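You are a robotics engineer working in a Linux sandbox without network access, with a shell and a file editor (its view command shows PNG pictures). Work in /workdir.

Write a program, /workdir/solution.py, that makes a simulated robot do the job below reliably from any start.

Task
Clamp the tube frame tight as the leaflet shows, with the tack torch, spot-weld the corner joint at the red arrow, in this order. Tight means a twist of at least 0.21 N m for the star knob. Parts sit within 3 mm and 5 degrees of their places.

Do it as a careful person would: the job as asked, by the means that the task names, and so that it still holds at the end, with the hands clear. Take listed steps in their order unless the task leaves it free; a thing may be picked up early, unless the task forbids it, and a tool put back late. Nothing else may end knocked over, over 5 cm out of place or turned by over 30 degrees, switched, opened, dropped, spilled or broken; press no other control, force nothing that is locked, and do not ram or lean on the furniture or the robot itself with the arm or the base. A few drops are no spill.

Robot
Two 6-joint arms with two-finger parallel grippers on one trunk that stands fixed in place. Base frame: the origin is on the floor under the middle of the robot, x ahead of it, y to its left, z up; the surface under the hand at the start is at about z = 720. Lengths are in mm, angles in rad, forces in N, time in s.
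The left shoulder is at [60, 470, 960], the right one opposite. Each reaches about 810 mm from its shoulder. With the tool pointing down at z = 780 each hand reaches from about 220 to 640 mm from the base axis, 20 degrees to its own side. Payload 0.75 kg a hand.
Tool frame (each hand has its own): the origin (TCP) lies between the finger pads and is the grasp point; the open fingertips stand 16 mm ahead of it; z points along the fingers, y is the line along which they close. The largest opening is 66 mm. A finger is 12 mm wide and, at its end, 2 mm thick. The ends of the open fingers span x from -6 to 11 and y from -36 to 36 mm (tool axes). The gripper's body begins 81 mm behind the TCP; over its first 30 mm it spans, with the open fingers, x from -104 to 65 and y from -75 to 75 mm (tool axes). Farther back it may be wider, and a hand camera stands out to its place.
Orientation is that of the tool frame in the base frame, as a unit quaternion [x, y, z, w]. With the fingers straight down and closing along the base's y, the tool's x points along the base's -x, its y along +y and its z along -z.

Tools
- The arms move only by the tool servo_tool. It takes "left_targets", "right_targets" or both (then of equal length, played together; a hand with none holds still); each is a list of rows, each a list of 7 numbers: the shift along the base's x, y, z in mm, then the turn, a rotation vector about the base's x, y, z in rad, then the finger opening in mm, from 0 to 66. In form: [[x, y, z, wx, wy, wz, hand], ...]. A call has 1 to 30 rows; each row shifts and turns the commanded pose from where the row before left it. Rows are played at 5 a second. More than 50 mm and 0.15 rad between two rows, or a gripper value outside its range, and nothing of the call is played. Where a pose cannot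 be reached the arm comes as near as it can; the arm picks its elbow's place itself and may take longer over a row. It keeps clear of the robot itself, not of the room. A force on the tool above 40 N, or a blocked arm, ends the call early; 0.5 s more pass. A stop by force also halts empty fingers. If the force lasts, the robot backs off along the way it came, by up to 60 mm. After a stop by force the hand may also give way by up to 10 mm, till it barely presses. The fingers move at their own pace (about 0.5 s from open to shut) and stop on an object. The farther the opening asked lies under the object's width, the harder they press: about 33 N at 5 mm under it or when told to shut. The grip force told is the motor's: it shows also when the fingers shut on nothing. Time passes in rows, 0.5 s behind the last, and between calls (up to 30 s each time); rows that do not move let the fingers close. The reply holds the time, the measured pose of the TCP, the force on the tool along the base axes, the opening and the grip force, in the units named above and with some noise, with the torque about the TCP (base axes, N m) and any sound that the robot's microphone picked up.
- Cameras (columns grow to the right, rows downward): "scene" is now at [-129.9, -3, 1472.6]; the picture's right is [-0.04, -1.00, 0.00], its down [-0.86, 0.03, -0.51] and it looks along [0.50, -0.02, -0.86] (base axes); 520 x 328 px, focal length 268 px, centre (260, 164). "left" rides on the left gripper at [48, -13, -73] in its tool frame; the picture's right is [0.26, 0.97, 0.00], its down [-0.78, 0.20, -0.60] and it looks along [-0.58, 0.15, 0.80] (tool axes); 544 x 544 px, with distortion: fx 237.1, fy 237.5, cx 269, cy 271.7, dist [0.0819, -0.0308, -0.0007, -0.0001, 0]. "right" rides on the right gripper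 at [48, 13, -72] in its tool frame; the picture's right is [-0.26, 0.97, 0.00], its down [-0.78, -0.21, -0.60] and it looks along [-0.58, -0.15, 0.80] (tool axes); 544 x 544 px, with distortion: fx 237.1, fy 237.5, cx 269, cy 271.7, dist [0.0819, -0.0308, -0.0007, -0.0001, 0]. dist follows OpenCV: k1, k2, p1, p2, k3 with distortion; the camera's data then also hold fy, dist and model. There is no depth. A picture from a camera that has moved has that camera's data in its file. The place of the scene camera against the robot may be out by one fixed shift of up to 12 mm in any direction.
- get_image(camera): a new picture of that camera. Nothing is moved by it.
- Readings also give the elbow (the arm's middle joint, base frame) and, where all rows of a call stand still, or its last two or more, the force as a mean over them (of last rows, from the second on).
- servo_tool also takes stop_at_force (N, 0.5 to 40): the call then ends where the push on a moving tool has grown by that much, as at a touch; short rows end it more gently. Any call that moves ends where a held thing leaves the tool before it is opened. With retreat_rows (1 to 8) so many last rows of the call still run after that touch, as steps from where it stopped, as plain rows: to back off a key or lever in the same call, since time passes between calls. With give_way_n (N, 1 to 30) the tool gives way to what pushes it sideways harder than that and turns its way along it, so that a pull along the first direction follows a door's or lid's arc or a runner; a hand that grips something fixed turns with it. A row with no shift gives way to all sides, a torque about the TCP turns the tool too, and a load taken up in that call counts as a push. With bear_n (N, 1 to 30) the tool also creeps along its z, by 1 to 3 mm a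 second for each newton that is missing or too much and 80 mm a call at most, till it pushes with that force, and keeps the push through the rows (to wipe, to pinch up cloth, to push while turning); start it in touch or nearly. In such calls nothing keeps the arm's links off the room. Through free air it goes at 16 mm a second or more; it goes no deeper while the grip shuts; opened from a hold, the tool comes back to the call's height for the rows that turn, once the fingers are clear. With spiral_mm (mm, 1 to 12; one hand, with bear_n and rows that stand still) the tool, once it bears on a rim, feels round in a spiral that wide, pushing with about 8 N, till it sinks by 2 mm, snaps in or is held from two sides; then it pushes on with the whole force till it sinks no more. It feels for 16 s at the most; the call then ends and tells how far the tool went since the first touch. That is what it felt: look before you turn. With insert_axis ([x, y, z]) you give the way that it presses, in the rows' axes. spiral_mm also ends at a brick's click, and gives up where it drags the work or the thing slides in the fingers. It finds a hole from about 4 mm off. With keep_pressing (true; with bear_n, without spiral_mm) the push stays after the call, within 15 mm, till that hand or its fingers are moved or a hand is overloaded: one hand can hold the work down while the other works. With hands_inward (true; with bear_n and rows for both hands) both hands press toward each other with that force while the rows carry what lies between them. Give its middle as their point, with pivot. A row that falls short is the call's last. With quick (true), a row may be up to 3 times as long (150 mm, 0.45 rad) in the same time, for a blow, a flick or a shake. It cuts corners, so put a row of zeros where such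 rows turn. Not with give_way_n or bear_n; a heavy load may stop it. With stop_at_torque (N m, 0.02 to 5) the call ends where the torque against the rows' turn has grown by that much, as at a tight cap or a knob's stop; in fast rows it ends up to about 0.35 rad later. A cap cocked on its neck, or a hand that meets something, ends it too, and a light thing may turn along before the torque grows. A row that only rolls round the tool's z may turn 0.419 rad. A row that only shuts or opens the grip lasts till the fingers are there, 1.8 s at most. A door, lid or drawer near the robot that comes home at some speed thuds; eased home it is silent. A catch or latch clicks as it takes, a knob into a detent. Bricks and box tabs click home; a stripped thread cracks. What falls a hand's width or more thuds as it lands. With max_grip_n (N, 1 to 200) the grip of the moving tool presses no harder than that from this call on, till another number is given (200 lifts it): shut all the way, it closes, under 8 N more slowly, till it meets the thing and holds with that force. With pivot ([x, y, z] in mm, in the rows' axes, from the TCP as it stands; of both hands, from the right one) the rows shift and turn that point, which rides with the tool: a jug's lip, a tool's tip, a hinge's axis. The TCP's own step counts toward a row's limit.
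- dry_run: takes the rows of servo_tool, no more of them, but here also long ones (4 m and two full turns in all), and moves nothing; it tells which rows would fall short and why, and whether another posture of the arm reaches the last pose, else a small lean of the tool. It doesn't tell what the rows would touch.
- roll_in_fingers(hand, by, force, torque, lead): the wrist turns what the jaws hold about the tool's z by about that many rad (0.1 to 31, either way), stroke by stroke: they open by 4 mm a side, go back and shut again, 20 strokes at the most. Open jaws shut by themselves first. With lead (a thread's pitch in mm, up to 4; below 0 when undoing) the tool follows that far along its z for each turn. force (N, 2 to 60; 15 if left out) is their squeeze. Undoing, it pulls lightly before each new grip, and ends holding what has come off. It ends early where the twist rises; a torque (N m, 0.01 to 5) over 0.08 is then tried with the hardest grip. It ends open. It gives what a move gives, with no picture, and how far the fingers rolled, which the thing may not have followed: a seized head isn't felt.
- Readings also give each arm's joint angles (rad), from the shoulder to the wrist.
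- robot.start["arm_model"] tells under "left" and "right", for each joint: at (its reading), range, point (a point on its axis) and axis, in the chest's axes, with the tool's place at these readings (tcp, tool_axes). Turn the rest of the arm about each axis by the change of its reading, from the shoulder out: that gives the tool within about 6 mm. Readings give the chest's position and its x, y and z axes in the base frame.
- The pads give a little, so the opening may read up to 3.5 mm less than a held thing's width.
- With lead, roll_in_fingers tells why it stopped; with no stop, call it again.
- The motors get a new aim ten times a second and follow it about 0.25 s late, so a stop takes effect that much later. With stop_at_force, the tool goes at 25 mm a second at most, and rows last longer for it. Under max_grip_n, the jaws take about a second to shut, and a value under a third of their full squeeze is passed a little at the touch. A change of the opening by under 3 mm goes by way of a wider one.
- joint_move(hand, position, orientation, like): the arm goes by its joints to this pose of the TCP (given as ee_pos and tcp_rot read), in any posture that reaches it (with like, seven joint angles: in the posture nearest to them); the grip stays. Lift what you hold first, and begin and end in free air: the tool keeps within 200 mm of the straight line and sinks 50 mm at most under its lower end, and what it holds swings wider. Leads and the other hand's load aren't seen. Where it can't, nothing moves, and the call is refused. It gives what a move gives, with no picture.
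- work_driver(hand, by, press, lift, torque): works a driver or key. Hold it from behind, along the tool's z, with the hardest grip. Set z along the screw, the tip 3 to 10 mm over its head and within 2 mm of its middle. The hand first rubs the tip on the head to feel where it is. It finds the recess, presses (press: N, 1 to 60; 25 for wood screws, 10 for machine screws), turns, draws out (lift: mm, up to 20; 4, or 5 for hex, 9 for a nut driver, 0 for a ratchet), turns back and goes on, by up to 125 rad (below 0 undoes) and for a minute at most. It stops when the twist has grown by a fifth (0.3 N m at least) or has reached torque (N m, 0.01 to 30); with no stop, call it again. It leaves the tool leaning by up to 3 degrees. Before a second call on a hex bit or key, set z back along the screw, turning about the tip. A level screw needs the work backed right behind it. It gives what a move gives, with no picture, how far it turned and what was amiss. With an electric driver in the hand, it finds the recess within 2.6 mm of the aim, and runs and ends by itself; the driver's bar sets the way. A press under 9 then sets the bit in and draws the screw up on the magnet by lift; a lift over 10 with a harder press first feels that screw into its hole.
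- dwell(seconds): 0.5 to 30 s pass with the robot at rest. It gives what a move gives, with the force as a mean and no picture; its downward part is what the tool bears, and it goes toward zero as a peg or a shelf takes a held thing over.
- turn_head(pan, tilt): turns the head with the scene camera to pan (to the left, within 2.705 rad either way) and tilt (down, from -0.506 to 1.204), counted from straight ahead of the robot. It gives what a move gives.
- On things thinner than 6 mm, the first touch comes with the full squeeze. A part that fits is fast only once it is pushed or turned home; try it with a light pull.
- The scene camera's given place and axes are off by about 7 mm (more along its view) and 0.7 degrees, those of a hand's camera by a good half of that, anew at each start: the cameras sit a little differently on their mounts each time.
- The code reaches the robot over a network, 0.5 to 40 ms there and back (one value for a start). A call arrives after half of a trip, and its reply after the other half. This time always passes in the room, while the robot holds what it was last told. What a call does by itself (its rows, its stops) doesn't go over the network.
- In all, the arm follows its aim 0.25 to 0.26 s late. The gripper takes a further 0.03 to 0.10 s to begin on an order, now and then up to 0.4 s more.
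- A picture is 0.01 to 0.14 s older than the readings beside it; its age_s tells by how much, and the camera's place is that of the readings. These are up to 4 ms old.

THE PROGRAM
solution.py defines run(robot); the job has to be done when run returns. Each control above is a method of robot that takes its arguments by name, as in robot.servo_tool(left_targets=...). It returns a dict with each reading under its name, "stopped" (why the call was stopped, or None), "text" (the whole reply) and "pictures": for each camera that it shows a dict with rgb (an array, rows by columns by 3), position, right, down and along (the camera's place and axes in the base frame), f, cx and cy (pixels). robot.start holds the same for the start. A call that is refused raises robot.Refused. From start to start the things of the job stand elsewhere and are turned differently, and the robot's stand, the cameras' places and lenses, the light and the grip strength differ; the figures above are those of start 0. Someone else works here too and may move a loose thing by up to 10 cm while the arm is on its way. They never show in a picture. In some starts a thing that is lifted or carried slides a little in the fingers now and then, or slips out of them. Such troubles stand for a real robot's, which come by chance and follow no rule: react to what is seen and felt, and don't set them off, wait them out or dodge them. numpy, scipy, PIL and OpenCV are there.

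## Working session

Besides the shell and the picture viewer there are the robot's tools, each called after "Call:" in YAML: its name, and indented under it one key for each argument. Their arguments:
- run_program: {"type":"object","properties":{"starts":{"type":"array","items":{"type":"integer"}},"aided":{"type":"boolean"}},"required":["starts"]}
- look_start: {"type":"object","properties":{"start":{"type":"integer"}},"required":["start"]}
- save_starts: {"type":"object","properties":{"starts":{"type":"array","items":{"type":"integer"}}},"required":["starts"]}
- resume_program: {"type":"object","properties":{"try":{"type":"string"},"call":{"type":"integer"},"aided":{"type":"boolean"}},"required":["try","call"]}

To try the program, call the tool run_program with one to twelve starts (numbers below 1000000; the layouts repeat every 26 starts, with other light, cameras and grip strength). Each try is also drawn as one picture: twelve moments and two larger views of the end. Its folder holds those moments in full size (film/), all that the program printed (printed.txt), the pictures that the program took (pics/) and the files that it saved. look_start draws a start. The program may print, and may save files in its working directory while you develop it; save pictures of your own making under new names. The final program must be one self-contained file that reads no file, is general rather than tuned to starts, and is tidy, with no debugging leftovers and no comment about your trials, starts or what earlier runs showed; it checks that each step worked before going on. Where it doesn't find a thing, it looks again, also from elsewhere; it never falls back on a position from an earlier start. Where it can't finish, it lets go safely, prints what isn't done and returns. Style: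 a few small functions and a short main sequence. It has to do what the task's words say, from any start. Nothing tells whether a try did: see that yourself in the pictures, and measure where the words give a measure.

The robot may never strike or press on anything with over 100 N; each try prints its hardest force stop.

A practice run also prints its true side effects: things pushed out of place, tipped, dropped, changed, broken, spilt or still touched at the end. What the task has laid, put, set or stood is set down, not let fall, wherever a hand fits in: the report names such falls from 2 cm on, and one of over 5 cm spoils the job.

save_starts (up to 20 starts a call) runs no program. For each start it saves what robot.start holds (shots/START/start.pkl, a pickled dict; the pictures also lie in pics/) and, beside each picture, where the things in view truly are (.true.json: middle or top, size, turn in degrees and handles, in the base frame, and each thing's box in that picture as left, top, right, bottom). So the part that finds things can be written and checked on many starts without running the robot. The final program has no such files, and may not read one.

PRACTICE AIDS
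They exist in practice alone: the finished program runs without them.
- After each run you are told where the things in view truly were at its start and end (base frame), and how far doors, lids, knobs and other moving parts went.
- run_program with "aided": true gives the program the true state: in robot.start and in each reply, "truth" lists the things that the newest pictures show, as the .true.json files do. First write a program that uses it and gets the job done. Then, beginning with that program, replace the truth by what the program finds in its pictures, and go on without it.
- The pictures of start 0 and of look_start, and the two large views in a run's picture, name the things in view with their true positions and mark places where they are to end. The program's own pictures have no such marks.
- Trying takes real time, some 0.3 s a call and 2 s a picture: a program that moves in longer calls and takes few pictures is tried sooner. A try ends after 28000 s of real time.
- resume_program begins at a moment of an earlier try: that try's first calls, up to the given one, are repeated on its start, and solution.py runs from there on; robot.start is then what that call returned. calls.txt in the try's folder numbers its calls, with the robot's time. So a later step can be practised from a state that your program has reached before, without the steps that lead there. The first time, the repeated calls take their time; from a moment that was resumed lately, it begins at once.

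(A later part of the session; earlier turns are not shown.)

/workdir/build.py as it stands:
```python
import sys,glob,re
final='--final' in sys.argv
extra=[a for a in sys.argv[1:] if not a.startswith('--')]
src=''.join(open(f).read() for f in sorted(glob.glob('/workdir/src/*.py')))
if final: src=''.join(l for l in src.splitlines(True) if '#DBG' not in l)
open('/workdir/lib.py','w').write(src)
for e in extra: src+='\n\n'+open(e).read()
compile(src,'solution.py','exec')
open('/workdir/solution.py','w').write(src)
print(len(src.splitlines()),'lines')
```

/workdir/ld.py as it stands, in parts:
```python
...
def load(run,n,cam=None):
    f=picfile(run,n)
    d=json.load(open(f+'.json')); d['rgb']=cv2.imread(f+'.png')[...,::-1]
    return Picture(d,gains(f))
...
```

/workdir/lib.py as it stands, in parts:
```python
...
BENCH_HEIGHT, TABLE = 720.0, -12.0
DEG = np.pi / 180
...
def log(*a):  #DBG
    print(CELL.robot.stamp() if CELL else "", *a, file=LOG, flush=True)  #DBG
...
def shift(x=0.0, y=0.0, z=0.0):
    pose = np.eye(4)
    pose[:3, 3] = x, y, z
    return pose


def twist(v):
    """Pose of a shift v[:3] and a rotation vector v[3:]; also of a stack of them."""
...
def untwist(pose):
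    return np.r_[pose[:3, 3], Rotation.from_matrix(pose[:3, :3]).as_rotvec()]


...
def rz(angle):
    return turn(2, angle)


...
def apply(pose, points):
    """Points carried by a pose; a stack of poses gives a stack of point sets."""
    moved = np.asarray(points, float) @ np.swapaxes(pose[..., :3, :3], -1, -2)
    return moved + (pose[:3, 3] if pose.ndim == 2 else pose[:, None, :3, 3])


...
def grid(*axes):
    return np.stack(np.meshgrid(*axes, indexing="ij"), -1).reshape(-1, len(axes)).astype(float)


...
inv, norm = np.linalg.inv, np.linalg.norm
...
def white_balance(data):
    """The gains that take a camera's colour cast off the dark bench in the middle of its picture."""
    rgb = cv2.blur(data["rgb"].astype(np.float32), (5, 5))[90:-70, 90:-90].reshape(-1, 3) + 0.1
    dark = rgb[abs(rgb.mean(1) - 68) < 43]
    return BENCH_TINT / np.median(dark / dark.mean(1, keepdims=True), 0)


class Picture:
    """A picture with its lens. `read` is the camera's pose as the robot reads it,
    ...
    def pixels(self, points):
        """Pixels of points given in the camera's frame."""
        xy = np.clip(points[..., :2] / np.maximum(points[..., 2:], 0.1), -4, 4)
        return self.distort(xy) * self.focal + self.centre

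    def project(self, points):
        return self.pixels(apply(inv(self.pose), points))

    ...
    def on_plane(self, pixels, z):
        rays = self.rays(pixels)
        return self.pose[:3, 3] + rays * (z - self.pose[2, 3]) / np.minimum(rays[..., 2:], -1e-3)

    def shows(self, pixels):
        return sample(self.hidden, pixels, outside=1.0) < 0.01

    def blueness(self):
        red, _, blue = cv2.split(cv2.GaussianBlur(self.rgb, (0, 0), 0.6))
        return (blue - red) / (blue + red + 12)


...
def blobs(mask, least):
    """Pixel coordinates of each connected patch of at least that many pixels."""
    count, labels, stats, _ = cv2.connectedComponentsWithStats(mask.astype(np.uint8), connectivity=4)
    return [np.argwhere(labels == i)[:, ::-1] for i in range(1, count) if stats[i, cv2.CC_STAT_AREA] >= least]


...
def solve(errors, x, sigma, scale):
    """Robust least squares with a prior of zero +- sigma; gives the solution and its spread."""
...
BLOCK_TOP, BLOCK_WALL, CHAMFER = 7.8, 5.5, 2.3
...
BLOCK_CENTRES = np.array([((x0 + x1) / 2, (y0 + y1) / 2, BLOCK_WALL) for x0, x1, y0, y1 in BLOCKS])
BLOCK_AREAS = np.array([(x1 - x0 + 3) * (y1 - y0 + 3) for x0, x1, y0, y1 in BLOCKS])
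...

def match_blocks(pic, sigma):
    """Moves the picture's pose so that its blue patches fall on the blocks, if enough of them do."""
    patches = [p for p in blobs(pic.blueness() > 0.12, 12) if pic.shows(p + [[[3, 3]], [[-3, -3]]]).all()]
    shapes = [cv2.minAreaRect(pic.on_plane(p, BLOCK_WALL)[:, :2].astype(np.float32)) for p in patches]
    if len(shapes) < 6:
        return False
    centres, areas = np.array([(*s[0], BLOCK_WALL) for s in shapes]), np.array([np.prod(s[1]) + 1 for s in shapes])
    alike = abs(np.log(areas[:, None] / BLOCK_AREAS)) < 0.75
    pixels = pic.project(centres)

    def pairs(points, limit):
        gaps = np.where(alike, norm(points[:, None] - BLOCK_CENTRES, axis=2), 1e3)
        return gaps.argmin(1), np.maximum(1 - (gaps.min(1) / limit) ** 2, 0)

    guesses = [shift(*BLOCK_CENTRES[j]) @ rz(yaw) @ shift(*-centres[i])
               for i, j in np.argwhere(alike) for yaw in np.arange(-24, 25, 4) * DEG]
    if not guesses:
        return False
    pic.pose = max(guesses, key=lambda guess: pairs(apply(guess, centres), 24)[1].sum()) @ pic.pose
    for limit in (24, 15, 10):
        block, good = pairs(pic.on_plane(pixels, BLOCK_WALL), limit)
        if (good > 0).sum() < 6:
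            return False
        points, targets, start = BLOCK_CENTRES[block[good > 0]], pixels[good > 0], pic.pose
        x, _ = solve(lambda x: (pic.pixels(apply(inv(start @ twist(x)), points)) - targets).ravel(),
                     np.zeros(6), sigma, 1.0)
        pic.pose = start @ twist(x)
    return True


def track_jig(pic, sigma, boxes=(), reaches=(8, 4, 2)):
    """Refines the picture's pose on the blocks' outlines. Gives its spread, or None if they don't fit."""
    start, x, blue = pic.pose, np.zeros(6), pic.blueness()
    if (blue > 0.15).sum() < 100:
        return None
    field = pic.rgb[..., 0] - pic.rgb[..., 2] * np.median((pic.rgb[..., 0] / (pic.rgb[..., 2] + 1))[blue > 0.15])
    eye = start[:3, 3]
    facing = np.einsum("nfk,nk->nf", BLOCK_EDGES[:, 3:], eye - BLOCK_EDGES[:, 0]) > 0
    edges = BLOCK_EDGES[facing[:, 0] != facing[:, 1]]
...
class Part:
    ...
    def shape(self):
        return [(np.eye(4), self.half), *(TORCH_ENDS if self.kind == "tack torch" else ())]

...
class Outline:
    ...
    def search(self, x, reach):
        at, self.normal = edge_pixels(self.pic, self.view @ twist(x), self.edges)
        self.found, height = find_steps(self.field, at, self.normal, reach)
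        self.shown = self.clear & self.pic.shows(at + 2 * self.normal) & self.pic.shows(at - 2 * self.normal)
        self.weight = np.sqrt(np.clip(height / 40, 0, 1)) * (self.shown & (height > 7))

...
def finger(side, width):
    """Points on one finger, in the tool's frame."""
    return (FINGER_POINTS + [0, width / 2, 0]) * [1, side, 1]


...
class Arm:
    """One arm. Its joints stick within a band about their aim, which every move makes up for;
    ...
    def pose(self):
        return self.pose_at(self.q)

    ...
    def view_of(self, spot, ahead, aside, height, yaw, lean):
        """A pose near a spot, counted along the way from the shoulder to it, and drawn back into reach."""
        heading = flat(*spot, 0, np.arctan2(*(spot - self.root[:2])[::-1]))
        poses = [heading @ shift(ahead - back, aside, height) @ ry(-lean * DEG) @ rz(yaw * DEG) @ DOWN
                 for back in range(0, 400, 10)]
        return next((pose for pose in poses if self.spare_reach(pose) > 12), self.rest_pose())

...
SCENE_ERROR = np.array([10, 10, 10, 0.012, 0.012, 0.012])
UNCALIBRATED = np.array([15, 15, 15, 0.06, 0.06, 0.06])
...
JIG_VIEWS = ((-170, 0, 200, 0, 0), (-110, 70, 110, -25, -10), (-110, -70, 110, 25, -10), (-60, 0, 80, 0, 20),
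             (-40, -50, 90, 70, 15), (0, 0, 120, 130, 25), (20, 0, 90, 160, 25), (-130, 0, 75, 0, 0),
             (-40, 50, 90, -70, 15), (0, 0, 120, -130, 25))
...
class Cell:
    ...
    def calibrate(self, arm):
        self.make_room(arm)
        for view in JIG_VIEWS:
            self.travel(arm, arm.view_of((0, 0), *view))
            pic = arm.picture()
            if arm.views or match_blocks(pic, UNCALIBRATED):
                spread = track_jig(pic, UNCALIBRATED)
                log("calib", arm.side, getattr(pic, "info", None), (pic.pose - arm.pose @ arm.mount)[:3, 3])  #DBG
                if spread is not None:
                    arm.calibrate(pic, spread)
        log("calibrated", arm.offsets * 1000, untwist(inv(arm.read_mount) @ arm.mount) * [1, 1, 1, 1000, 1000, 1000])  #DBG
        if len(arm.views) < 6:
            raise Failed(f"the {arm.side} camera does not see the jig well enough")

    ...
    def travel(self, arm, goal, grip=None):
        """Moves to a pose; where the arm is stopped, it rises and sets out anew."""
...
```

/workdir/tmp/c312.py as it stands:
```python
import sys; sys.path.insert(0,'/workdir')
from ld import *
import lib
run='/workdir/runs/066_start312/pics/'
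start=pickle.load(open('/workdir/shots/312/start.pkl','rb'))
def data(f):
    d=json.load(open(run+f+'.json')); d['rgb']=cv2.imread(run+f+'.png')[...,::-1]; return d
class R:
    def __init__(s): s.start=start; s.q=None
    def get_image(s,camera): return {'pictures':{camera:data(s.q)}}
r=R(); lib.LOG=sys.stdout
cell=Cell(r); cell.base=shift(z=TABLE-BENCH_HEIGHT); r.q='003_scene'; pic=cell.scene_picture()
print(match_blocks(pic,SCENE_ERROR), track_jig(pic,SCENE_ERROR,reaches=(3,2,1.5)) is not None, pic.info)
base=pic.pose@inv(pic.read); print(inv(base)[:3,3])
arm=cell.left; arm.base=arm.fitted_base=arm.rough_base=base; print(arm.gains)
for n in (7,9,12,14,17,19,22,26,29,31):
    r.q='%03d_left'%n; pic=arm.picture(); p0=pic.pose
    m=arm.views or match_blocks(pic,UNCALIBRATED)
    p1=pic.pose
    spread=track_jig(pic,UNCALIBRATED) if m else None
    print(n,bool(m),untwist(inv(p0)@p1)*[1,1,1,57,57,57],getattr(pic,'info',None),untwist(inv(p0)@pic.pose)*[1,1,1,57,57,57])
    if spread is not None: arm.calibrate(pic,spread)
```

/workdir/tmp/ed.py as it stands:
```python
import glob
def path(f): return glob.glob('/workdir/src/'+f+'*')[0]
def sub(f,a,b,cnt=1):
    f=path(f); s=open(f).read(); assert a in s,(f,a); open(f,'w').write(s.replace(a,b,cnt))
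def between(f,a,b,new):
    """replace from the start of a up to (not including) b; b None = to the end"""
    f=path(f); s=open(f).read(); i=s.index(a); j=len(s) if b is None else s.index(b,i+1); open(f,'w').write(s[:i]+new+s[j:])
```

```bash
cd /workdir/tmp && cat > e1.py <<'E'
from ed import *
between('b_','def match_blocks','def track_jig','''def lay_patches(pic, patches):
    """The middles of patches of pixels on the blocks' level, and which blocks are about as large as each."""
    shapes = [cv2.minAreaRect(pic.on_plane(patch, BLOCK_WALL)[:, :2].astype(np.float32)) for patch in patches]
    areas = np.array([np.prod(shape[1]) + 1 for shape in shapes])
    return np.array([(*shape[0], BLOCK_WALL) for shape in shapes]), abs(np.log(areas[:, None] / BLOCK_AREAS)) < 0.75


def pair_up(centres, alike, limit):
    """For each patch the nearest block of its size, and how near that is: from 1 down to 0 at the limit."""
    gaps = np.where(alike, norm(centres[:, None] - BLOCK_CENTRES, axis=2), 1e3)
    return gaps.argmin(1), np.maximum(1 - (gaps.min(1) / limit) ** 2, 0)


def match_blocks(pic, sigma):
    """Moves the picture's pose so that its blue patches fall on the blocks, if enough of them do."""
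    patches = [cv2.convexHull(patch)[:, 0] for patch in blobs(pic.blueness() > 0.12, 12)
               if pic.shows(patch + [[[3, 3]], [[-3, -3]]]).all()]
    if len(patches) < 6:
        return False
    guesses = [(0, pic.pose)]
    for pic.pose in pic.pose @ twist(grid([0], [0], [0], (0, -1.2, 1.2), (0, -1.2, 1.2), [0]) * sigma):
        centres, alike = lay_patches(pic, patches)
        for (i, j), yaw in itertools.product(np.argwhere(alike), np.arange(-24, 25, 4) * DEG):
            move = shift(*BLOCK_CENTRES[j]) @ rz(yaw) @ shift(*-centres[i])
            guesses.append((pair_up(apply(move, centres), alike, 24)[1].sum(), move @ pic.pose))
    pic.pose = max(guesses, key=lambda guess: guess[0])[1]
    for limit in (24, 15, 10):
        centres, alike = lay_patches(pic, patches)
        block, good = pair_up(centres, alike, limit)
        if (good > 0).sum() < 6:
            return False
        points, targets, start = BLOCK_CENTRES[block[good > 0]], pic.project(centres[good > 0]), pic.pose
        x, _ = solve(lambda x: (pic.pixels(apply(inv(start @ twist(x)), points)) - targets).ravel(),
                     np.zeros(6), sigma, 1.0)
        pic.pose = start @ twist(x)
    return True


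''')
sub('f_','''        for view in JIG_VIEWS:
            self.travel(arm, arm.view_of((0, 0), *view))''','''        for count, view in enumerate(2 * JIG_VIEWS):
            if count >= len(JIG_VIEWS) and len(arm.views) >= 8:
                break
            self.travel(arm, arm.view_of((0, 0), *view))''')
E
python3 e1.py && cd .. && python3 build.py && time python3 tmp/c312.py; ls runs | wc -l; ls runs | tail -40; ls runs/066_start313 runs/066_start313/pics | head -60
```

```text
1942 lines
True True (652, 582, np.float64(0.86), 0.13)
[470.69 -55.37 719.13]
[0.98 0.99 1.03]
7 True [13.61 -5.11 14.22  2.19  1.21  4.44] (504, 497, np.float64(0.99), 0.1) [12.   -8.33 16.8   1.83  1.45  4.74]
9 True [ 0.  0.  0. -0.  0.  0.] (478, 475, np.float64(0.99), 0.1) [ 0.14  1.19 -2.19  0.11 -0.03 -0.12]
12 True [ 0. -0.  0. -0.  0.  0.] (426, 424, np.float64(0.98), 0.11) [-0.45 -1.48 -1.58  0.05  0.08  0.06]
14 True [-0.  0.  0.  0.  0. -0.] (362, 342, np.float64(0.94), 0.1) [-0.46  0.64  1.47 -0.04 -0.07  0.03]
17 True [-0. -0.  0.  0. -0. -0.] (355, 354, np.float64(0.96), 0.11) [-0.07  0.27  0.02  0.15  0.07  0.07]
19 True [ 0.  0.  0.  0.  0. -0.] (392, 392, np.float64(0.99), 0.1) [-0.02 -0.39 -0.37 -0.05 -0.02 -0.05]
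22 True [ 0. -0.  0. -0. -0. -0.] (368, 367, np.float64(0.99), 0.11) [ 0.03  0.28 -0.25  0.07 -0.09 -0.04]
26 True [ 0. -0.  0.  0. -0. -0.] (403, 395, np.float64(0.97), 0.11) [-0.14 -0.14  0.05 -0.03  0.    0.07]
29 True [ 0.  0.  0.  0.  0. -0.] (408, 394, np.float64(0.95), 0.12) [ 0.3   0.22 -0.81  0.    0.08 -0.09]
31 True [ 0.  0.  0. -0. -0. -0.] (396, 395, np.float64(0.99), 0.13) [-0.25  0.26 -0.06  0.04 -0.07 -0.01]
174
061_start173
061_start176
062_start184
062_start187
062_start189
062_start191
062_start195
062_start197
062_start199
062_start200
062_start202
062_start215
062_start225
062_start228
063_start187
064_start215
065_start300
065_start301
065_start302
065_start303
065_start304
065_start305
065_start306
065_start307
065_start308
065_start309
065_start310
065_start311
066_start312
066_start313
066_start314
066_start315
066_start316
066_start317
066_start318
066_start319
066_start320
066_start321
066_start322
066_start323
runs/066_start313:
calls.txt
film
film.png
pics
printed.txt
solution.py

runs/066_start313/pics:
000_left.json
000_left.png
000_right.json
000_right.png
000_scene.json
000_scene.png
003_scene.json
003_scene.png
004_scene.json
004_scene.png
007_left.json
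007_left.png
009_left.json
009_left.png
012_left.json
012_left.png
014_left.json
014_left.png
017_left.json
017_left.png
019_left.json
019_left.png
022_left.json
022_left.png
026_left.json
026_left.png
029_left.json
029_left.png
031_left.json
031_left.png
036_right.json
036_right.png
039_right.json
039_right.png
041_right.json
041_right.png
044_right.json
044_right.png
046_right.json
046_right.png
049_right.json
049_right.png
051_right.json
051_right.png
055_right.json
055_right.png
058_right.json
058_right.png
060_right.json
060_right.png
063_scene.json
real	0m3.038s
user	0m3.137s
sys	0m0.072s
```

```bash
cd /workdir && cat > tmp/c313.py <<'E'
import sys; sys.path.insert(0,'/workdir')
from ld import *
import lib, glob, os
lib.LOG=open('/dev/null','w')
start0=pickle.load(open('/workdir/shots/312/start.pkl','rb'))
seen=set(); tot=np.zeros((2,4),int)
for run in sorted(glob.glob('/workdir/runs/0[456]*'))[::-1]:
    s=run.split('start')[1]
    if s in seen or not os.path.exists(run+'/pics/003_scene.png') or not os.path.exists(run+'/pics/000_left.png'): continue
    seen.add(s)
    def data(f):
        d=json.load(open(run+'/pics/'+f+'.json')); d['rgb']=cv2.imread(run+'/pics/'+f+'.png')[...,::-1]; return d
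    sc=Picture(data('003_scene'),white_balance(data('000_scene'))); sc.pose=shift(z=TABLE-BENCH_HEIGHT)@sc.read
    ok=match_blocks(sc,SCENE_ERROR) and track_jig(sc,SCENE_ERROR,reaches=(3,2,1.5)) is not None
    base=sc.pose@inv(sc.read); out=[os.path.basename(run),ok and sc.info[2]]
    for k,side in enumerate(('left','right')):
        fs=sorted(f for f in glob.glob(run+'/pics/*_%s.json'%side) if 'true' not in f)[1:4]
        g=white_balance(data('000_'+side))
        class R: start=start0
        arm=Arm(R,side)
        for j,f in enumerate(fs):
            pic=Picture(data(os.path.basename(f)[:-5]),g); pic.pose=base@pic.read; p0=pic.pose
            for sd in (-1,1):
                points = apply(inv(arm.mount), finger(sd, 66.7))
                for near in (points[:len(points) // 2], points[len(points) // 3:]):
                    cv2.fillConvexPoly(pic.hidden, cv2.convexHull(pic.pixels(near[near[:, 2] > 5]).round().astype(np.int32)), 1.0)
            m=match_blocks(pic,UNCALIBRATED); t=m and track_jig(pic,UNCALIBRATED) is not None
            d=untwist(inv(p0)@pic.pose)
            out.append('%s %d/%.1f'%(pic.info[2],norm(d[:3]),norm(d[3:])*57) if t else ('M' if m else '-'))
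            tot[k,j]+=bool(t)
        tot[k,3]+=1
    print(*out,sep='  ')
print(tot)
E
time python3 tmp/c313.py
```

```text
066_start323  0.98  0.98 17/2.9  0.99 18/3.0  0.98 14/3.0  0.95 7/1.7  0.97 11/1.9  0.97 4/1.8
066_start322  0.96  0.97 24/2.8  1.0 28/2.9  -  0.98 14/2.4  0.98 16/2.3  0.96 16/2.4
066_start321  0.92  0.99 31/2.3  0.99 31/2.9  0.98 32/2.7  0.98 20/3.9  -  0.99 20/4.1
066_start320  0.96  0.97 14/2.1  0.99 14/1.9  0.99 18/2.2  0.99 16/2.3  0.99 16/2.4  1.0 18/2.5
066_start319  0.91  0.98 12/1.5  0.99 13/1.4  -  0.98 15/1.6  0.99 15/1.5  0.99 16/1.5
066_start318  0.92  0.99 13/2.6  0.98 12/2.3  0.98 17/2.6  0.98 8/3.7  0.99 9/3.6  0.99 9/3.6
066_start317  0.92  0.98 13/9.1  0.99 12/8.5  0.99 18/8.6  0.98 11/3.1  0.99 13/3.0  0.98 15/3.0
066_start316  0.96  0.99 12/1.7  1.0 12/1.8  0.99 16/2.2  0.96 16/4.6  0.97 17/4.8  0.98 18/4.7
066_start315  0.95  0.99 25/0.7  1.0 28/1.2  0.98 28/0.9  0.98 23/3.1  0.98 24/3.1  0.99 25/2.9
066_start314  0.95  0.97 4/2.0  0.98 6/1.7  -  0.99 19/4.1  0.99 20/4.4  1.0 20/4.3
066_start313  0.92  0.98 23/2.3  0.99 26/2.4  0.98 23/2.6  0.98 13/0.8  0.99 15/0.9  0.99 16/0.7
066_start312  0.86  0.99 22/5.3  0.99 18/5.0  0.98 23/5.1
065_start311  0.9  0.98 22/3.6  0.99 23/3.4  0.98 22/3.3  0.98 16/1.4  0.98 17/1.4  0.98 16/1.6
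065_start310  0.9  0.97 18/4.9  0.98 18/4.5  0.98 20/4.5  0.98 13/4.0  0.99 12/4.0  0.99 15/4.5
065_start309  0.88  0.98 11/3.5  0.99 12/3.4  0.98 10/3.4  0.98 11/2.7  0.99 11/2.7  0.99 14/2.9
065_start308  0.97  0.98 13/2.3  0.99 13/1.9  0.99 16/2.2  0.97 12/1.7  0.98 12/1.9  0.99 14/1.8
065_start307  0.98  0.96 9/7.2  0.99 12/6.9  0.97 10/6.7  0.98 15/7.6  0.98 14/7.5  0.98 17/7.7
065_start306  0.9  0.97 7/5.5  0.98 6/5.4  0.97 8/5.5  0.98 13/4.8  0.99 15/4.6  0.99 11/4.8
065_start305  0.89  0.98 15/2.7  0.99 18/2.8  0.98 19/2.4  0.95 19/4.1  0.96 20/4.3  0.97 21/4.0
065_start304  0.94  0.98 7/4.7  0.99 7/5.0  0.97 8/5.2  0.98 12/1.2  -  0.98 11/1.3
065_start303  0.72  0.99 19/4.3  0.99 19/4.3  0.98 20/4.6  0.96 14/2.4  0.97 14/2.3  0.96 13/2.3
065_start302  0.93  0.97 22/4.2  0.97 20/4.2  0.98 22/4.3  0.94 6/5.2  0.95 6/5.0  0.96 7/5.0
065_start301  0.96  0.98 13/2.9  0.98 13/2.8  0.98 13/3.2  0.98 12/1.1  -  0.98 11/1.2
065_start300  0.91  0.98 11/5.7  0.99 15/5.6  0.98 9/6.3  0.98 9/2.6  0.99 10/2.7  0.98 10/2.8
062_start228  0.89  0.99 11/6.7  0.99 13/6.7  0.98 12/6.7  0.98 15/4.9  0.99 15/4.8  0.99 13/4.7
062_start225  0.74  0.98 12/6.2  0.99 13/6.2  0.97 12/6.2  0.98 5/3.6  0.99 5/3.6  0.98 7/3.5
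062_start215  0.84  0.98 7/1.5  0.99 6/1.4  -  0.99 6/1.9  0.99 5/2.0  0.99 6/1.9
062_start202  0.94  0.98 14/5.8  0.99 16/5.9  0.97 10/5.8  0.98 22/3.9  0.99 21/3.8  0.99 24/3.9
062_start200  0.74  0.97 11/5.0  0.98 15/5.6  0.97 8/5.4  0.98 13/1.3  -  0.99 13/1.5
062_start199  0.83  0.99 13/4.7  0.99 14/4.7  0.96 13/4.8  0.99 9/2.5  0.99 13/2.5  0.99 9/2.1
062_start197  0.86  0.98 13/4.7  0.99 18/4.3  0.97 11/4.7  0.98 16/1.3  1.0 19/1.4  0.99 18/1.3
062_start195  0.97  0.98 12/2.0  0.99 12/2.6  -  0.98 8/4.1  0.99 8/4.0  0.99 9/3.8
062_start191  0.77  0.98 11/3.2  0.99 12/3.9  0.97 9/3.4  0.97 12/4.6  0.97 10/4.8  0.96 16/4.8
062_start189  0.78  0.98 21/0.6  0.98 24/0.6  -  0.98 18/1.4  -  0.98 18/1.3
062_start187  0.94  0.98 14/8.2  1.0 14/7.6  0.98 22/7.6  0.98 5/1.9  0.98 7/1.9  0.99 5/1.9
062_start184  0.97  0.98 23/2.0  0.98 22/2.0  0.99 23/1.8  0.98 11/5.4  0.98 13/5.6  0.99 12/5.0
061_start176  0.93  0.98 16/5.6  0.98 16/5.7  0.98 14/5.6  0.96 29/4.9  0.98 30/4.8  0.98 27/4.9
061_start173  0.81  0.98 20/5.4  0.98 19/5.4  0.95 19/5.6  0.99 12/2.3  1.0 12/2.2  1.0 14/2.1
061_start171  0.7  0.97 18/4.2  0.99 17/4.0  0.96 20/4.3  0.99 27/1.5  0.98 25/1.7  0.99 26/1.6
061_start163  0.83  0.98 8/1.2  0.99 10/1.1  -  0.97 13/1.7  -  1.0 12/1.6
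060_start181  0.97  0.99 2/2.9  0.99 1/2.8  -  0.99 11/1.8  1.0 11/2.0  0.99 9/1.9
060_start180  0.91  0.96 15/5.1  0.97 14/4.9  0.96 15/4.8  0.96 14/3.9  0.98 13/4.2  0.98 18/4.3
060_start178  0.98  0.98 6/3.9  0.99 5/3.8  0.98 8/3.9  0.98 11/2.7  0.99 11/2.8  0.99 12/2.8
060_start175  0.94  0.98 10/2.2  1.0 12/2.2  0.98 13/1.8  0.97 10/4.2  -  0.98 14/4.1
060_start170  0.9  0.97 8/5.1  0.98 10/5.4  -  0.99 14/3.2  -  0.99 14/3.4
060_start166  0.75  0.97 15/2.1  0.98 19/2.1  0.98 21/2.0  0.96 23/2.5  0.98 22/2.3  0.97 25/2.3
060_start161  0.97  0.98 18/9.2  0.99 16/8.9  -  0.97 9/2.4  0.97 11/2.4  0.99 9/2.3
060_start159  0.88  0.97 5/1.7  0.99 6/2.2  0.98 4/2.1  0.98 9/2.9  0.99 10/2.8  0.99 9/2.8
059_start145  0.71  0.98 17/3.2  0.98 16/3.1  0.96 20/3.4  0.98 8/2.3  -  0.99 10/2.4
059_start139  0.9  0.99 12/2.3  1.0 13/3.0  0.98 12/2.3  0.97 16/3.3  -  0.99 19/3.7
059_start137  0.7  0.98 18/2.2  1.0 23/2.1  -  0.98 19/1.4  0.98 19/1.5  0.98 21/1.4
059_start129  0.92  0.98 12/3.0  0.99 11/2.8  0.98 12/3.1  0.99 8/1.6  0.98 8/1.8  0.99 10/1.4
059_start128  0.9  0.98 16/4.7  0.98 18/4.3  0.98 14/4.5  0.98 19/3.8  0.98 20/3.8  0.98 18/4.1
059_start127  0.93  0.97 15/4.2  0.98 14/3.8  0.98 15/4.2  0.98 6/1.9  0.99 6/2.0  0.99 7/2.0
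059_start126  0.95  0.99 9/3.2  0.99 10/3.1  0.99 8/3.3  0.99 6/2.7  0.99 6/2.7  0.99 6/2.8
059_start125  0.92  0.97 11/7.0  1.0 14/6.7  0.98 9/6.3  0.98 18/7.4  0.99 18/7.5  0.98 17/6.9
059_start124  0.79  0.98 27/6.8  0.98 23/6.9  0.97 27/6.7  0.99 12/3.8  0.98 12/3.7  1.0 12/3.9
059_start123  0.89  0.98 19/2.0  0.99 17/1.9  0.98 16/1.8  0.98 16/3.8  -  0.98 15/3.6
059_start122  0.87  0.98 13/4.2  0.99 15/4.7  0.97 12/4.6  0.97 14/1.9  0.97 13/2.0  0.98 14/2.1
059_start121  0.78  0.98 10/4.9  0.99 8/5.1  0.97 11/5.1  0.98 8/2.2  0.98 10/2.2  0.98 9/1.9
056_start120  0.95  0.98 10/4.8  1.0 9/4.8  0.99 11/4.9  0.99 16/4.8  0.99 20/4.4  0.98 18/4.6
056_start118  0.87  0.98 17/5.9  0.98 17/6.3  -  0.99 15/3.5  0.99 14/3.6  0.98 15/3.4
056_start116  0.81  0.97 16/2.5  0.98 17/2.8  -  0.98 12/1.8  0.99 11/2.1  0.99 12/2.2
056_start115  0.98  0.98 23/2.6  1.0 25/2.8  0.98 21/2.6  0.98 12/1.7  0.98 12/1.8  0.98 13/1.8
056_start114  0.91  0.98 15/1.5  0.99 17/1.7  0.98 15/1.7  0.97 20/1.8  0.97 20/1.7  0.98 22/1.7
056_start112  0.96
056_start110  0.95  0.98 10/2.5  0.98 8/2.5  -  0.98 5/4.2  0.97 6/4.1  0.98 3/4.0
056_start109  0.96  0.99 26/8.4  0.99 27/7.7  0.98 34/7.8  0.98 19/1.6  0.99 21/1.7  0.99 21/1.4
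056_start108  0.98  0.99 15/2.6  1.0 19/2.8  0.99 16/2.9  0.99 26/3.8  0.98 29/4.2  1.0 29/3.7
056_start107  0.78  0.98 16/0.8  0.99 16/1.1  0.98 17/1.0  0.99 13/2.6  0.99 13/2.7  0.99 13/2.5
056_start106  0.83  0.98 17/2.5  0.99 14/2.4  0.98 20/2.4  0.99 10/4.9  0.99 15/5.0  1.0 8/5.2
056_start105  0.94  0.96 16/2.5  0.98 20/2.8  0.96 18/2.6  0.98 15/0.3  0.99 15/0.4  0.99 17/0.7
055_start8  0.98  0.98 19/3.5  1.0 18/3.6  0.99 19/3.5  0.99 16/3.7  0.99 15/3.7  1.0 16/3.7
055_start4  0.92  0.97 8/2.9  0.99 11/2.9  0.99 9/2.9  0.98 7/4.3  0.98 9/4.6  0.97 9/4.4
055_start16  0.98  0.98 8/5.0  0.97 8/4.8  0.98 7/5.1  0.99 10/5.2  0.99 14/5.0  0.99 11/5.1
055_start11  0.97  0.98 14/2.4  1.0 12/2.5  0.98 15/2.4  0.98 13/1.6  0.99 15/1.4  0.99 12/1.6
054_start2  0.97  0.98 23/2.1  0.98 23/1.9  0.99 24/2.0  0.99 14/4.0  0.98 18/4.3  0.99 14/4.3
054_start17  0.89  0.98 13/5.4  0.99 13/5.4  0.96 14/5.3  0.98 25/2.6  0.99 25/2.4  0.98 25/2.6
054_start1  0.97  0.98 13/3.1  1.0 13/3.1  0.99 13/3.1  0.99 5/1.4  0.99 5/1.5  0.99 5/1.4
053_start93  0.93  0.98 12/3.5  0.99 11/3.3  0.98 14/3.8  0.98 6/2.3  -  0.99 8/2.6
053_start87  0.92  0.98 13/2.9  0.99 12/3.3  0.98 13/3.1  0.98 19/4.2  0.98 22/4.4  0.98 18/4.4
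053_start85  0.66  0.98 12/1.6  0.99 9/1.5  -  0.94 7/1.3  0.95 5/1.4  0.94 10/1.5
053_start77  0.94  0.98 18/2.7  0.99 20/2.5  0.98 19/2.6  0.97 10/0.4  0.98 14/0.4  0.97 8/0.5
053_start76  0.98  0.99 21/5.1  0.98 24/4.8  -  0.98 15/5.0  0.98 14/4.9  0.99 20/5.3
053_start75  0.89  0.98 13/4.0  0.99 11/3.7  -  0.98 6/1.6  0.98 7/1.6  0.99 10/1.6
053_start73  0.9  0.95 23/6.7  0.99 20/6.6  0.96 26/6.4  0.99 13/7.4  1.0 14/7.3  0.99 15/7.3
053_start72  0.88  0.97 19/5.7  0.97 15/5.6  0.97 20/5.6  0.99 7/4.7  0.98 6/4.5  0.98 9/4.6
053_start71  0.92  0.98 7/2.0  0.99 6/2.0  0.98 7/1.8  0.98 6/3.9  0.98 4/3.9  0.99 5/3.9
053_start70  0.85  0.96 25/4.0  0.92 25/4.5  0.91 23/4.3  0.98 14/2.4  -  0.99 15/2.6
053_start69  0.83  0.98 16/5.4  0.98 15/5.4  0.96 16/5.5  0.98 4/3.1  0.99 3/3.0  0.99 3/3.1
053_start68  0.94  0.91 13/3.9  0.94 15/4.0  0.91 14/3.9  0.98 15/5.0  0.98 22/4.7  0.98 15/4.8
052_start67  0.91  0.98 18/3.2  0.99 18/3.0  0.98 19/3.2  0.96 15/2.9  0.94 14/3.1  0.95 15/3.2
052_start66  0.96  0.98 11/6.5  0.98 14/6.5  0.97 6/6.9  0.98 21/2.6  0.99 22/2.5  0.98 21/2.7
052_start64  0.96  0.97 9/2.1  0.99 9/2.5  -  0.98 5/3.2  0.98 5/3.6  0.98 5/3.5
052_start63  0.94  0.99 16/3.3  0.99 20/3.4  0.98 15/3.3  0.97 3/3.4  0.99 5/3.3  0.99 5/3.3
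052_start62  0.98  0.98 14/3.1  1.0 12/3.1  0.99 13/3.2  0.98 15/2.9  0.99 15/2.7  0.99 13/2.8
052_start61  0.87  0.98 13/2.5  0.99 13/3.2  0.98 11/2.9  0.98 20/4.0  -  0.98 21/4.2
052_start60  0.97  0.97 9/3.1  0.99 9/3.1  0.97 11/3.2  0.99 10/2.5  0.99 11/2.6  0.99 8/2.6
052_start57  0.97  0.99 28/8.4  0.99 31/7.8  0.98 33/7.8  0.98 12/2.0  0.99 15/1.9  0.98 13/1.9
052_start56  0.97  0.99 15/1.9  1.0 17/1.9  0.99 14/2.0  0.98 26/4.7  0.99 28/5.0  0.98 28/4.7
052_start55  0.91  0.98 10/1.9  1.0 9/2.3  0.99 12/1.8  0.99 17/2.9  0.99 18/3.0  0.99 18/2.8
052_start54  0.75  0.97 10/3.4  0.97 12/3.2  0.99 8/3.4  0.97 14/5.1  0.98 15/5.4  0.96 13/5.4
052_start53  0.98  0.98 4/2.9  1.0 4/2.9  0.98 4/3.1  0.98 11/1.4  0.99 9/1.3  0.99 9/1.7
051_start43  0.91  0.98 21/5.0  0.98 21/4.9  0.96 22/5.0  0.98 10/2.5  0.99 12/2.5  0.99 11/2.5
051_start42  0.97  0.97 10/3.8  0.99 10/4.2  0.99 15/3.8  0.99 20/4.0  0.97 23/3.9  0.97 22/3.6
051_start35  0.79  0.97 18/3.6  0.99 20/4.0  0.96 15/3.5  0.98 30/4.5  0.99 29/4.6  0.99 31/4.9
051_start33  0.87  0.98 24/1.2  0.99 26/1.2  -  0.98 24/1.6  -  0.98 23/1.7
051_start32  0.82  0.98 9/2.1  0.99 10/2.0  -  0.97 8/5.2  0.97 11/5.0  0.98 10/5.1
051_start29  0.9  0.98 13/1.2  0.99 15/1.8  -  0.98 12/3.2  0.99 11/3.4  0.98 14/3.0
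051_start28  0.91  0.98 12/2.1  0.98 16/1.9  -  0.99 26/4.3  0.99 27/4.4  0.99 30/4.4
051_start27  0.91  0.98 15/2.8  0.99 16/2.8  0.98 16/3.1  0.98 15/1.0  0.98 18/1.0  0.99 14/1.2
050_start46  0.84  0.97 13/5.6  0.97 8/5.9  0.93 14/5.5  0.97 15/5.4  0.97 14/5.4  0.98 14/5.3
050_start39  0.98  0.98 4/1.9  0.99 7/2.4  0.99 8/2.0  0.99 17/5.5  0.99 17/5.4  1.0 16/5.0
048_start9  0.67  0.98 11/2.5  0.99 12/2.6  0.98 12/3.1  0.98 14/4.4  -  0.99 12/4.6
048_start20  0.92  0.95 23/5.4  0.96 26/5.3  0.95 23/5.3  0.95 17/4.3  -  0.97 14/4.1
048_start13  0.98  0.98 15/2.1  0.99 16/2.3  0.99 18/2.4  0.99 20/4.1  0.99 19/3.9  0.99 20/3.9
[[115 115  93 116]
 [114  97 114 116]]
real	6m2.743s
user	5m58.820s
sys	0m0.637s
```

```bash
cd /workdir && cat lg.sh; ls runs/065_start300; grep -h "LEG star" runs/0[56]*/log*.txt 2>/dev/null | awk '{for(i=1;i<=NF;i++) if($i=="lean") l=$(i+1); print l, ($NF=="True"?"last":"rest")}' | sort -n | uniq -c; grep -l "LEG star.*lean [3-6][0-9]" runs/0[56]*/log*.txt | head -20
```

```text
#!/bin/bash
# lg.sh RUN pattern [width]
cat /workdir/runs/$1*/dbg.txt | sed 's/array//g; s/np.float64//g; s/ \+/ /g; s/\[ /[/g; s/ \]/]/g' | grep -E "$2" | cut -c1-${3:-150}
calls.txt
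dbg.txt
film
film.png
log.pkl
pics
printed.txt
solution.py
state_100.pkl
state_145.pkl
state_190.pkl
state_218.pkl
state_266.pkl
state_294.pkl
state_322.pkl
state_346.pkl
state_371.pkl
state_397.pkl
state_425.pkl
state_450.pkl
state_483.pkl
state_624.pkl
state_740.pklgrep: runs/0[56]*/log*.txt: No such file or directory
```

```bash
cd /workdir && ./lg.sh '0[56]' "LEG star" 200 | awk '{for(i=1;i<=NF;i++) if($i=="lean") l=$(i+1); print l, ($NF=="True"?"last":"rest")}' | sort -n | uniq -c; for f in $(grep -l "LEG star.*lean [3-6][0-9]" runs/0[56]*/dbg.txt); do echo $f; grep "LEG star" $f | sed 's/ \+/ /g' | cut -c1-150; done | head -70;  ./lg.sh '06' "TURN" | awk '{print $(NF-2)}' | cut -c1-4 | sort -n | uniq -c
```

```text
      9 -36.0 last
      1 -36.0 rest
      1 -28.0 last
      5 -28.0 rest
     20 -20.0 last
     11 -20.0 rest
     48 -10.0 last
      8 -10.0 rest
      7 0.0 last
     10 12.0 last
      1 12.0 rest
     37 24.0 last
      2 24.0 rest
      1 47.0 rest
      9 55.0 rest
runs/051_start43/dbg.txt
[557 898s] LEG star knob [ 0. 100.] from [ -26. -512. -2.] right s 0.0 lean 24.0 cost [3.73 0.43 0.38] True
[729 1224s] LEG star knob [ 0. -100.] from [ 184. -490. -2.] right s 0.0 lean 47.0 cost [29.25 8.36 0.7 ] [-165. -80. -2.]
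[748 1264s] LEG star knob [ 0. -100.] from [-165. -80. -2.] right s 0.0 lean 0.0 cost [0.49 0.3 0.1 ] True
runs/053_start69/dbg.txt
[560 903s] LEG star knob [ 0. 100.] from [ -24. -513. -2.] right s 0.0 lean 24.0 cost [3.57 0.43 0.21] True
[615 999s] LEG star knob [ 0. 100.] from [ 4. 103. 40.] right s 0.0 lean 24.0 cost [4.34 1.21 0.21] True
[815 1349s] LEG star knob [ 0. -100.] from [ 184. -490. -2.] right s 0.0 lean 55.0 cost [22.96 0.57 0.64] [-165. -80. -2.]
[834 1389s] LEG star knob [ 0. -100.] from [-165. -80. -2.] right s 0.0 lean 0.0 cost [0.49 0.3 0.1 ] True
runs/055_start11/dbg.txt
[52 104s] LEG star knob [ 0. -100.] from [ -73. -414. -2.] right s 0.0 lean -36.0 cost [13.64 10.1 0.2 ] True
[54 117s] LEG star knob [ 0. -100.] from [ -73. -415. -2.] right s 0.0 lean 55.0 cost [26.53 4.3 0.61] [ -65. -125. 17.8]
[72 159s] LEG star knob [ 0. -100.] from [ -65. -125. 18.] right s 0.0 lean -10.0 cost [0.37 0.24 0.04] True
runs/056_start115/dbg.txt
[466 740s] LEG star knob [ 0. 100.] from [ -0. -368. -2.] right s 0.0 lean 24.0 cost [9.1 1.71 4.47] True
[599 1047s] LEG star knob [ 0. -100.] from [ -72. -416. -2.] right s 0.0 lean 55.0 cost [24.3 1.64 0.72] [-58. -50. 30.]
[614 1084s] LEG star knob [ 0. -100.] from [ -72. -416. -2.] right s 0.0 lean 55.0 cost [24.3 1.64 0.72] [-58. -50. 30.]
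[633 1122s] LEG star knob [ 0. -100.] from [-58. -50. 30.] right s 0.0 lean -10.0 cost [0.68 0.49 0.1 ] True
runs/059_start121/dbg.txt
[570 959s] LEG star knob [ 0. 100.] from [ -23. -514. -2.] right s 0.0 lean 24.0 cost [3.57 0.43 0.22] True
[767 1310s] LEG star knob [ 0. -100.] from [ 186. -491. -2.] right s 0.0 lean 55.0 cost [23.34 0.63 0.71] [-58. 50. 30.]
[789 1355s] LEG star knob [ 0. -100.] from [-58. 50. 30.] right s 0.0 lean -10.0 cost [0.76 0.55 0.12] True
runs/061_start173/dbg.txt
[533 878s] LEG star knob [ 0. 100.] from [ -24. -514. -2.] right s 0.0 lean 24.0 cost [3.58 0.43 0.23] True
[701 1191s] LEG star knob [ 0. -100.] from [ 185. -492. -2.] right s 0.0 lean 55.0 cost [23.32 0.6 0.71] [-58. 50. 30.]
[721 1232s] LEG star knob [ 0. -100.] from [-58. 50. 30.] right s 0.0 lean -10.0 cost [0.76 0.54 0.12] True
runs/062_start199/dbg.txt
[601 966s] LEG star knob [ 0. 100.] from [ -24. -514. -2.] right s 0.0 lean 24.0 cost [3.58 0.43 0.23] True
[761 1274s] LEG star knob [ 0. -100.] from [ 184. -492. -2.] right s 0.0 lean 55.0 cost [23.3 0.59 0.71] [-58. 50. 30.]
[781 1313s] LEG star knob [ 0. -100.] from [-58. 50. 30.] right s 0.0 lean -10.0 cost [0.76 0.55 0.12] True
runs/062_start225/dbg.txt
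[584 945s] LEG star knob [ 0. 100.] from [ -24. -513. -2.] right s 0.0 lean 24.0 cost [3.57 0.43 0.22] True
[745 1255s] LEG star knob [ 0. -100.] from [ 184. -490. -2.] right s 0.0 lean 55.0 cost [23.28 0.57 0.71] [-58. 50. 30.]
[764 1293s] LEG star knob [ 0. -100.] from [-58. 50. 30.] right s 0.0 lean -10.0 cost [0.75 0.54 0.12] True
runs/065_start303/dbg.txt
[692 1115s] LEG star knob [ 0. 100.] from [ -24. -513. -2.] right s 0.0 lean 24.0 cost [3.57 0.43 0.21] True
[858 1434s] LEG star knob [ 0. -100.] from [ 184. -490. -2.] right s 0.0 lean 55.0 cost [23.29 0.58 0.71] [-58. 50. 30.]
[878 1474s] LEG star knob [ 0. -100.] from [-58. 50. 30.] right s 0.0 lean -10.0 cost [0.75 0.55 0.12] True
     61 0.0
     21 12.0
     16 24.0
      4 33.0
```

```bash
cd /workdir && cat > tmp/k1.py <<'E'
import re,glob,numpy as np
rows=[]
for f in sorted(glob.glob('/workdir/runs/0[56]*/dbg.txt')):
    on=False
    for l in open(f):
        if ' LEG ' in l:
            on='star knob' in l
            if on: lean=float(re.search(r'lean (\S+)',l).group(1))
        elif on and ' watch ' in l:
            rows.append((f.split('/')[3],lean,re.sub(r' +',' ',l.strip())))
print(len(rows))
n=0
for r,lean,l in rows:
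    m=re.search(r'watch (\d+) (\d+) (\S+) \(.*?\) \[(.*?)\]',l)
    v=np.array(m.group(4).split(),float)
    if abs(v[3:5]).max()>3 or int(m.group(1))>0:
        n+=1
        if n<45: print(r,lean,l[:170])
print(n)
E
python3 tmp/k1.py
```

```text
1060Traceback (most recent call last):
  File "/workdir/tmp/k1.py", line 15, in <module>
    v=np.array(m.group(4).split(),float)
               ^^^^^^^
AttributeError: 'NoneType' object has no attribute 'group'
```

```bash
cd /workdir && sed -i 's/    v=np.array(m.group(4).split(),float)/    if not m: continue\n    v=np.array(m.group(4).split(),float)/' tmp/k1.py && python3 tmp/k1.py; grep -n "def truth" -A28 dbg.py
```

```text
1060
061_start173 -10.0 [860 1530s] watch 1 1 0.77 (93, 83, 16, 16) [ 3.08 0.13 -0.57 -0.05 1.48 -6.48] T-err [17.04 13.36 29.32] yaw 0.0 tilt 22/22.2
061_start173 -10.0 [874 1545s] watch 2 2 0.58 (91, 64, 15, 15) [ 1.67 -0.35 0.71 -0.12 0.28 -6.03] T-err [15.34 13.29 31.05] yaw 1.2 tilt 24/22.6
061_start173 -10.0 [874 1545s] watch 3 2 0.68 (90, 72, 17, 13) [ 1.58 0.07 -0.37 0.89 -1.08 -6.31] T-err [14.98 13.81 30.08] yaw 0.7 tilt 24/24.2
061_start173 -10.0 [891 1577s] watch 2 3 0.88 (87, 87, 16, 16) [-2.95 -0.74 1.61 -0.75 1.5 13.01] T-err [25.61 6.57 21.53] yaw -0.3 tilt 3/2.0
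061_start173 -10.0 [934 1641s] watch 1 1 0.61 (94, 69, 16, 16) [ 4.26 -0.24 1.25 -0.06 4.04 -7.65] T-err [15.76 13.65 31.9 ] yaw 1.0 tilt 23/20.9
061_start173 -10.0 [959 1675s] watch 4 2 0.88 (93, 93, 14, 14) [ 0.39 0.83 -2.6 -0.88 10.73 5.54] T-err [29.84 7.85 17.59] yaw -0.1 tilt 10/9.9
062_start197 24.0 [688 1141s] watch 1 1 0.72 (24, 24, 0, 0) [-3.24 0.08 -1.13 -0. -0.9 -0. ] T-err [ 1.1 -0.3 -1.97] yaw 22.0 tilt 8/0.8
062_start225 -10.0 [919 1615s] watch 0 1 0.97 (97, 94, 17, 16) [ 0.83 0.81 0.07 0.62 3.09 -2.76] T-err [-33.31 367.69 70.93] yaw 54.6 tilt 0/22.1
062_start225 -10.0 [922 1617s] watch 0 1 0.91 (96, 87, 17, 16) [ 0.76 0.79 0.06 0.65 3.05 -2.78] T-err [-33.26 368.03 70.27] yaw 54.8 tilt 0/22.4
062_start225 -10.0 [925 1620s] watch 0 1 0.93 (97, 90, 17, 17) [ 0.83 0.8 0.05 0.58 3.12 -2.85] T-err [-32.12 368.3 73.19] yaw 54.9 tilt 0/22.4
062_start225 -10.0 [928 1622s] watch 0 1 0.93 (97, 90, 17, 16) [ 0.8 0.83 0.1 0.6 3.18 -2.88] T-err [-32.59 367.44 72.79] yaw 54.9 tilt 0/22.1
062_start225 -10.0 [931 1624s] watch 0 1 0.93 (96, 89, 17, 15) [ 0.77 0.84 0.13 0.59 3.17 -2.9 ] T-err [-33.18 366.75 72.45] yaw 55.1 tilt 0/22.4
062_start225 -10.0 [939 1650s] watch 0 1 0.97 (96, 93, 17, 17) [ 0.71 0.72 0.38 0.37 3.79 -2.85] T-err [26.93 3.58 22.95] yaw -0.4 tilt 2/0.3
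062_start225 -10.0 [941 1652s] watch 0 1 0.96 (95, 91, 17, 15) [ 0.67 0.75 0.36 0.44 3.7 -2.77] T-err [27.13 3.17 22.32] yaw -0.5 tilt 2/0.3
062_start228 -20.0 [846 1493s] watch 1 1 0.77 (88, 78, 16, 16) [ 3.59 0.2 1.96 0.01 0.25 -0.09] T-err [29.46 0.15 19.95] yaw 0.1 tilt 0/0.8
065_start303 -10.0 [1018 1776s] watch 0 1 0.94 (109, 102, 20, 16) [ 0.32 0.7 -0.11 0.79 3.52 -2.15] T-err [13.76 14.9 28.6 ] yaw 0.2 tilt 19/20.2
065_start303 -10.0 [1021 1783s] watch 0 1 0.97 (109, 106, 20, 16) [ 0.28 0.7 -0.18 0.77 3.47 -2.2 ] T-err [13.95 14.31 28.12] yaw 0.1 tilt 19/20.3
065_start303 -10.0 [1027 1788s] watch 0 1 0.95 (114, 108, 20, 15) [ 0.62 0.92 -0.03 1.37 3.69 -3.17] T-err [11.7 13.35 29.13] yaw -0.1 tilt 21/22.5
065_start303 -10.0 [1030 1790s] watch 0 1 0.88 (118, 114, 19, 12) [ 0.69 1.01 -0.16 1.23 3.62 -4. ] T-err [11.79 13.16 29.83] yaw -0.2 tilt 21/22.6
065_start303 -10.0 [1033 1793s] watch 0 1 0.57 (120, 68, 19, 15) [ 0.25 0.92 -0.52 0.4 3.01 -4.38] T-err [11.92 12.74 28.89] yaw 0.6 tilt 21/22.8
065_start303 -10.0 [1033 1793s] watch 1 1 0.69 (118, 95, 19, 15) [ 0.73 1.59 0.77 0.66 4.73 -5.26] T-err [11.41 12.88 30.33] yaw 0.0 tilt 21/21.3
065_start303 -10.0 [1050 1821s] watch 2 2 0.88 (86, 86, 26, 20) [ 1.09 -0.73 -0.74 -0.02 7.76 3.44] T-err [29.15 5.48 18.58] yaw 0.0 tilt 8/7.3
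065_start310 -10.0 [812 1447s] watch 1 1 0.88 (83, 83, 16, 16) [-1.83 0.16 -6.68 0.09 0.35 -0.05] T-err [26.83 1.01 22.33] yaw 0.3 tilt 0/0.4
23
24:    def truth(s,part):
25-        if not s.tr: return ''
26-        b=s.g['CELL'].base; o=np.linalg.inv(b)[:3,3]
27-        J=np.array([round((o[0]-15)/50)*50+15,round((o[1]-40)/50)*50+40,732])
28-        c=[t for t in s.things() if t['name']==part.kind]
29-        if not c: return 'T?'
30-        t=min(c,key=lambda t:np.linalg.norm(np.array(t['centre'])-J-part.pose[:3,3]))
31-        yaw=np.degrees(np.arctan2(part.pose[1,0],part.pose[0,0]))
32-        return f"T-err {part.pose[:3,3]-(np.array(t['centre'])-J)} yaw {(yaw-t['yaw']+90)%180-90:.1f} tilt {t.get('tilt')}/{np.degrees(np.arccos(min(part.pose[2,2],1))):.1f}"
33-    def checkpoint(s,cell):
34-        r=cell.robot
35-        cell.robot=None
36-        for a in cell.arms: a.robot=None
37-        st=dict(cell={k:v for k,v in cell.__dict__.items() if k not in('arms','left','right','parts','gone')},
38-                parts=[dict(p.__dict__) for p in cell.parts],
39-                arms=[{k:(v if k!='load' else (cell.parts.index(v) if v in cell.parts else None)) for k,v in a.__dict__.items() if k not in('reply','way_back')} for a in cell.arms])
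40-        cell.robot=r
41-        for a in cell.arms: a.robot=r
42-        pickle.dump(st,open(f'state_{s.n}.pkl','wb')); s.g['log']('CHECKPOINT',s.n,'t',s.t); s.dump()
43-    def dump(s): pickle.dump((s.log,s.extra),open('log.pkl','wb'))
44-def restore(g,robot,f):
45-    st=pickle.load(open(f,'rb'))
46-    cell=g['Cell'].__new__(g['Cell']); cell.__dict__.update(st['cell']); cell.robot=robot; cell.parts=[]; cell.gone=[]; cell.surveys=2; cell.__dict__.setdefault('gains',1)
47-    for d in st['parts']:
48-        p=g['Part'](d['kind'],d['pose']); p.__dict__.update(d); cell.parts.append(p)
49-    cell.button=g['Part']('start button',st['button']) if st.get('button') is not None else None
50-    cell.arms=[]
51-    for d in st['arms']:
52-        a=g['Arm'].__new__(g['Arm']); a.__dict__.update(d); a.__dict__.setdefault('gains',1); a.robot=robot; a.load=None if d['load'] is None else cell.parts[d['load']]; a.reply=robot.start; cell.arms.append(a)
```

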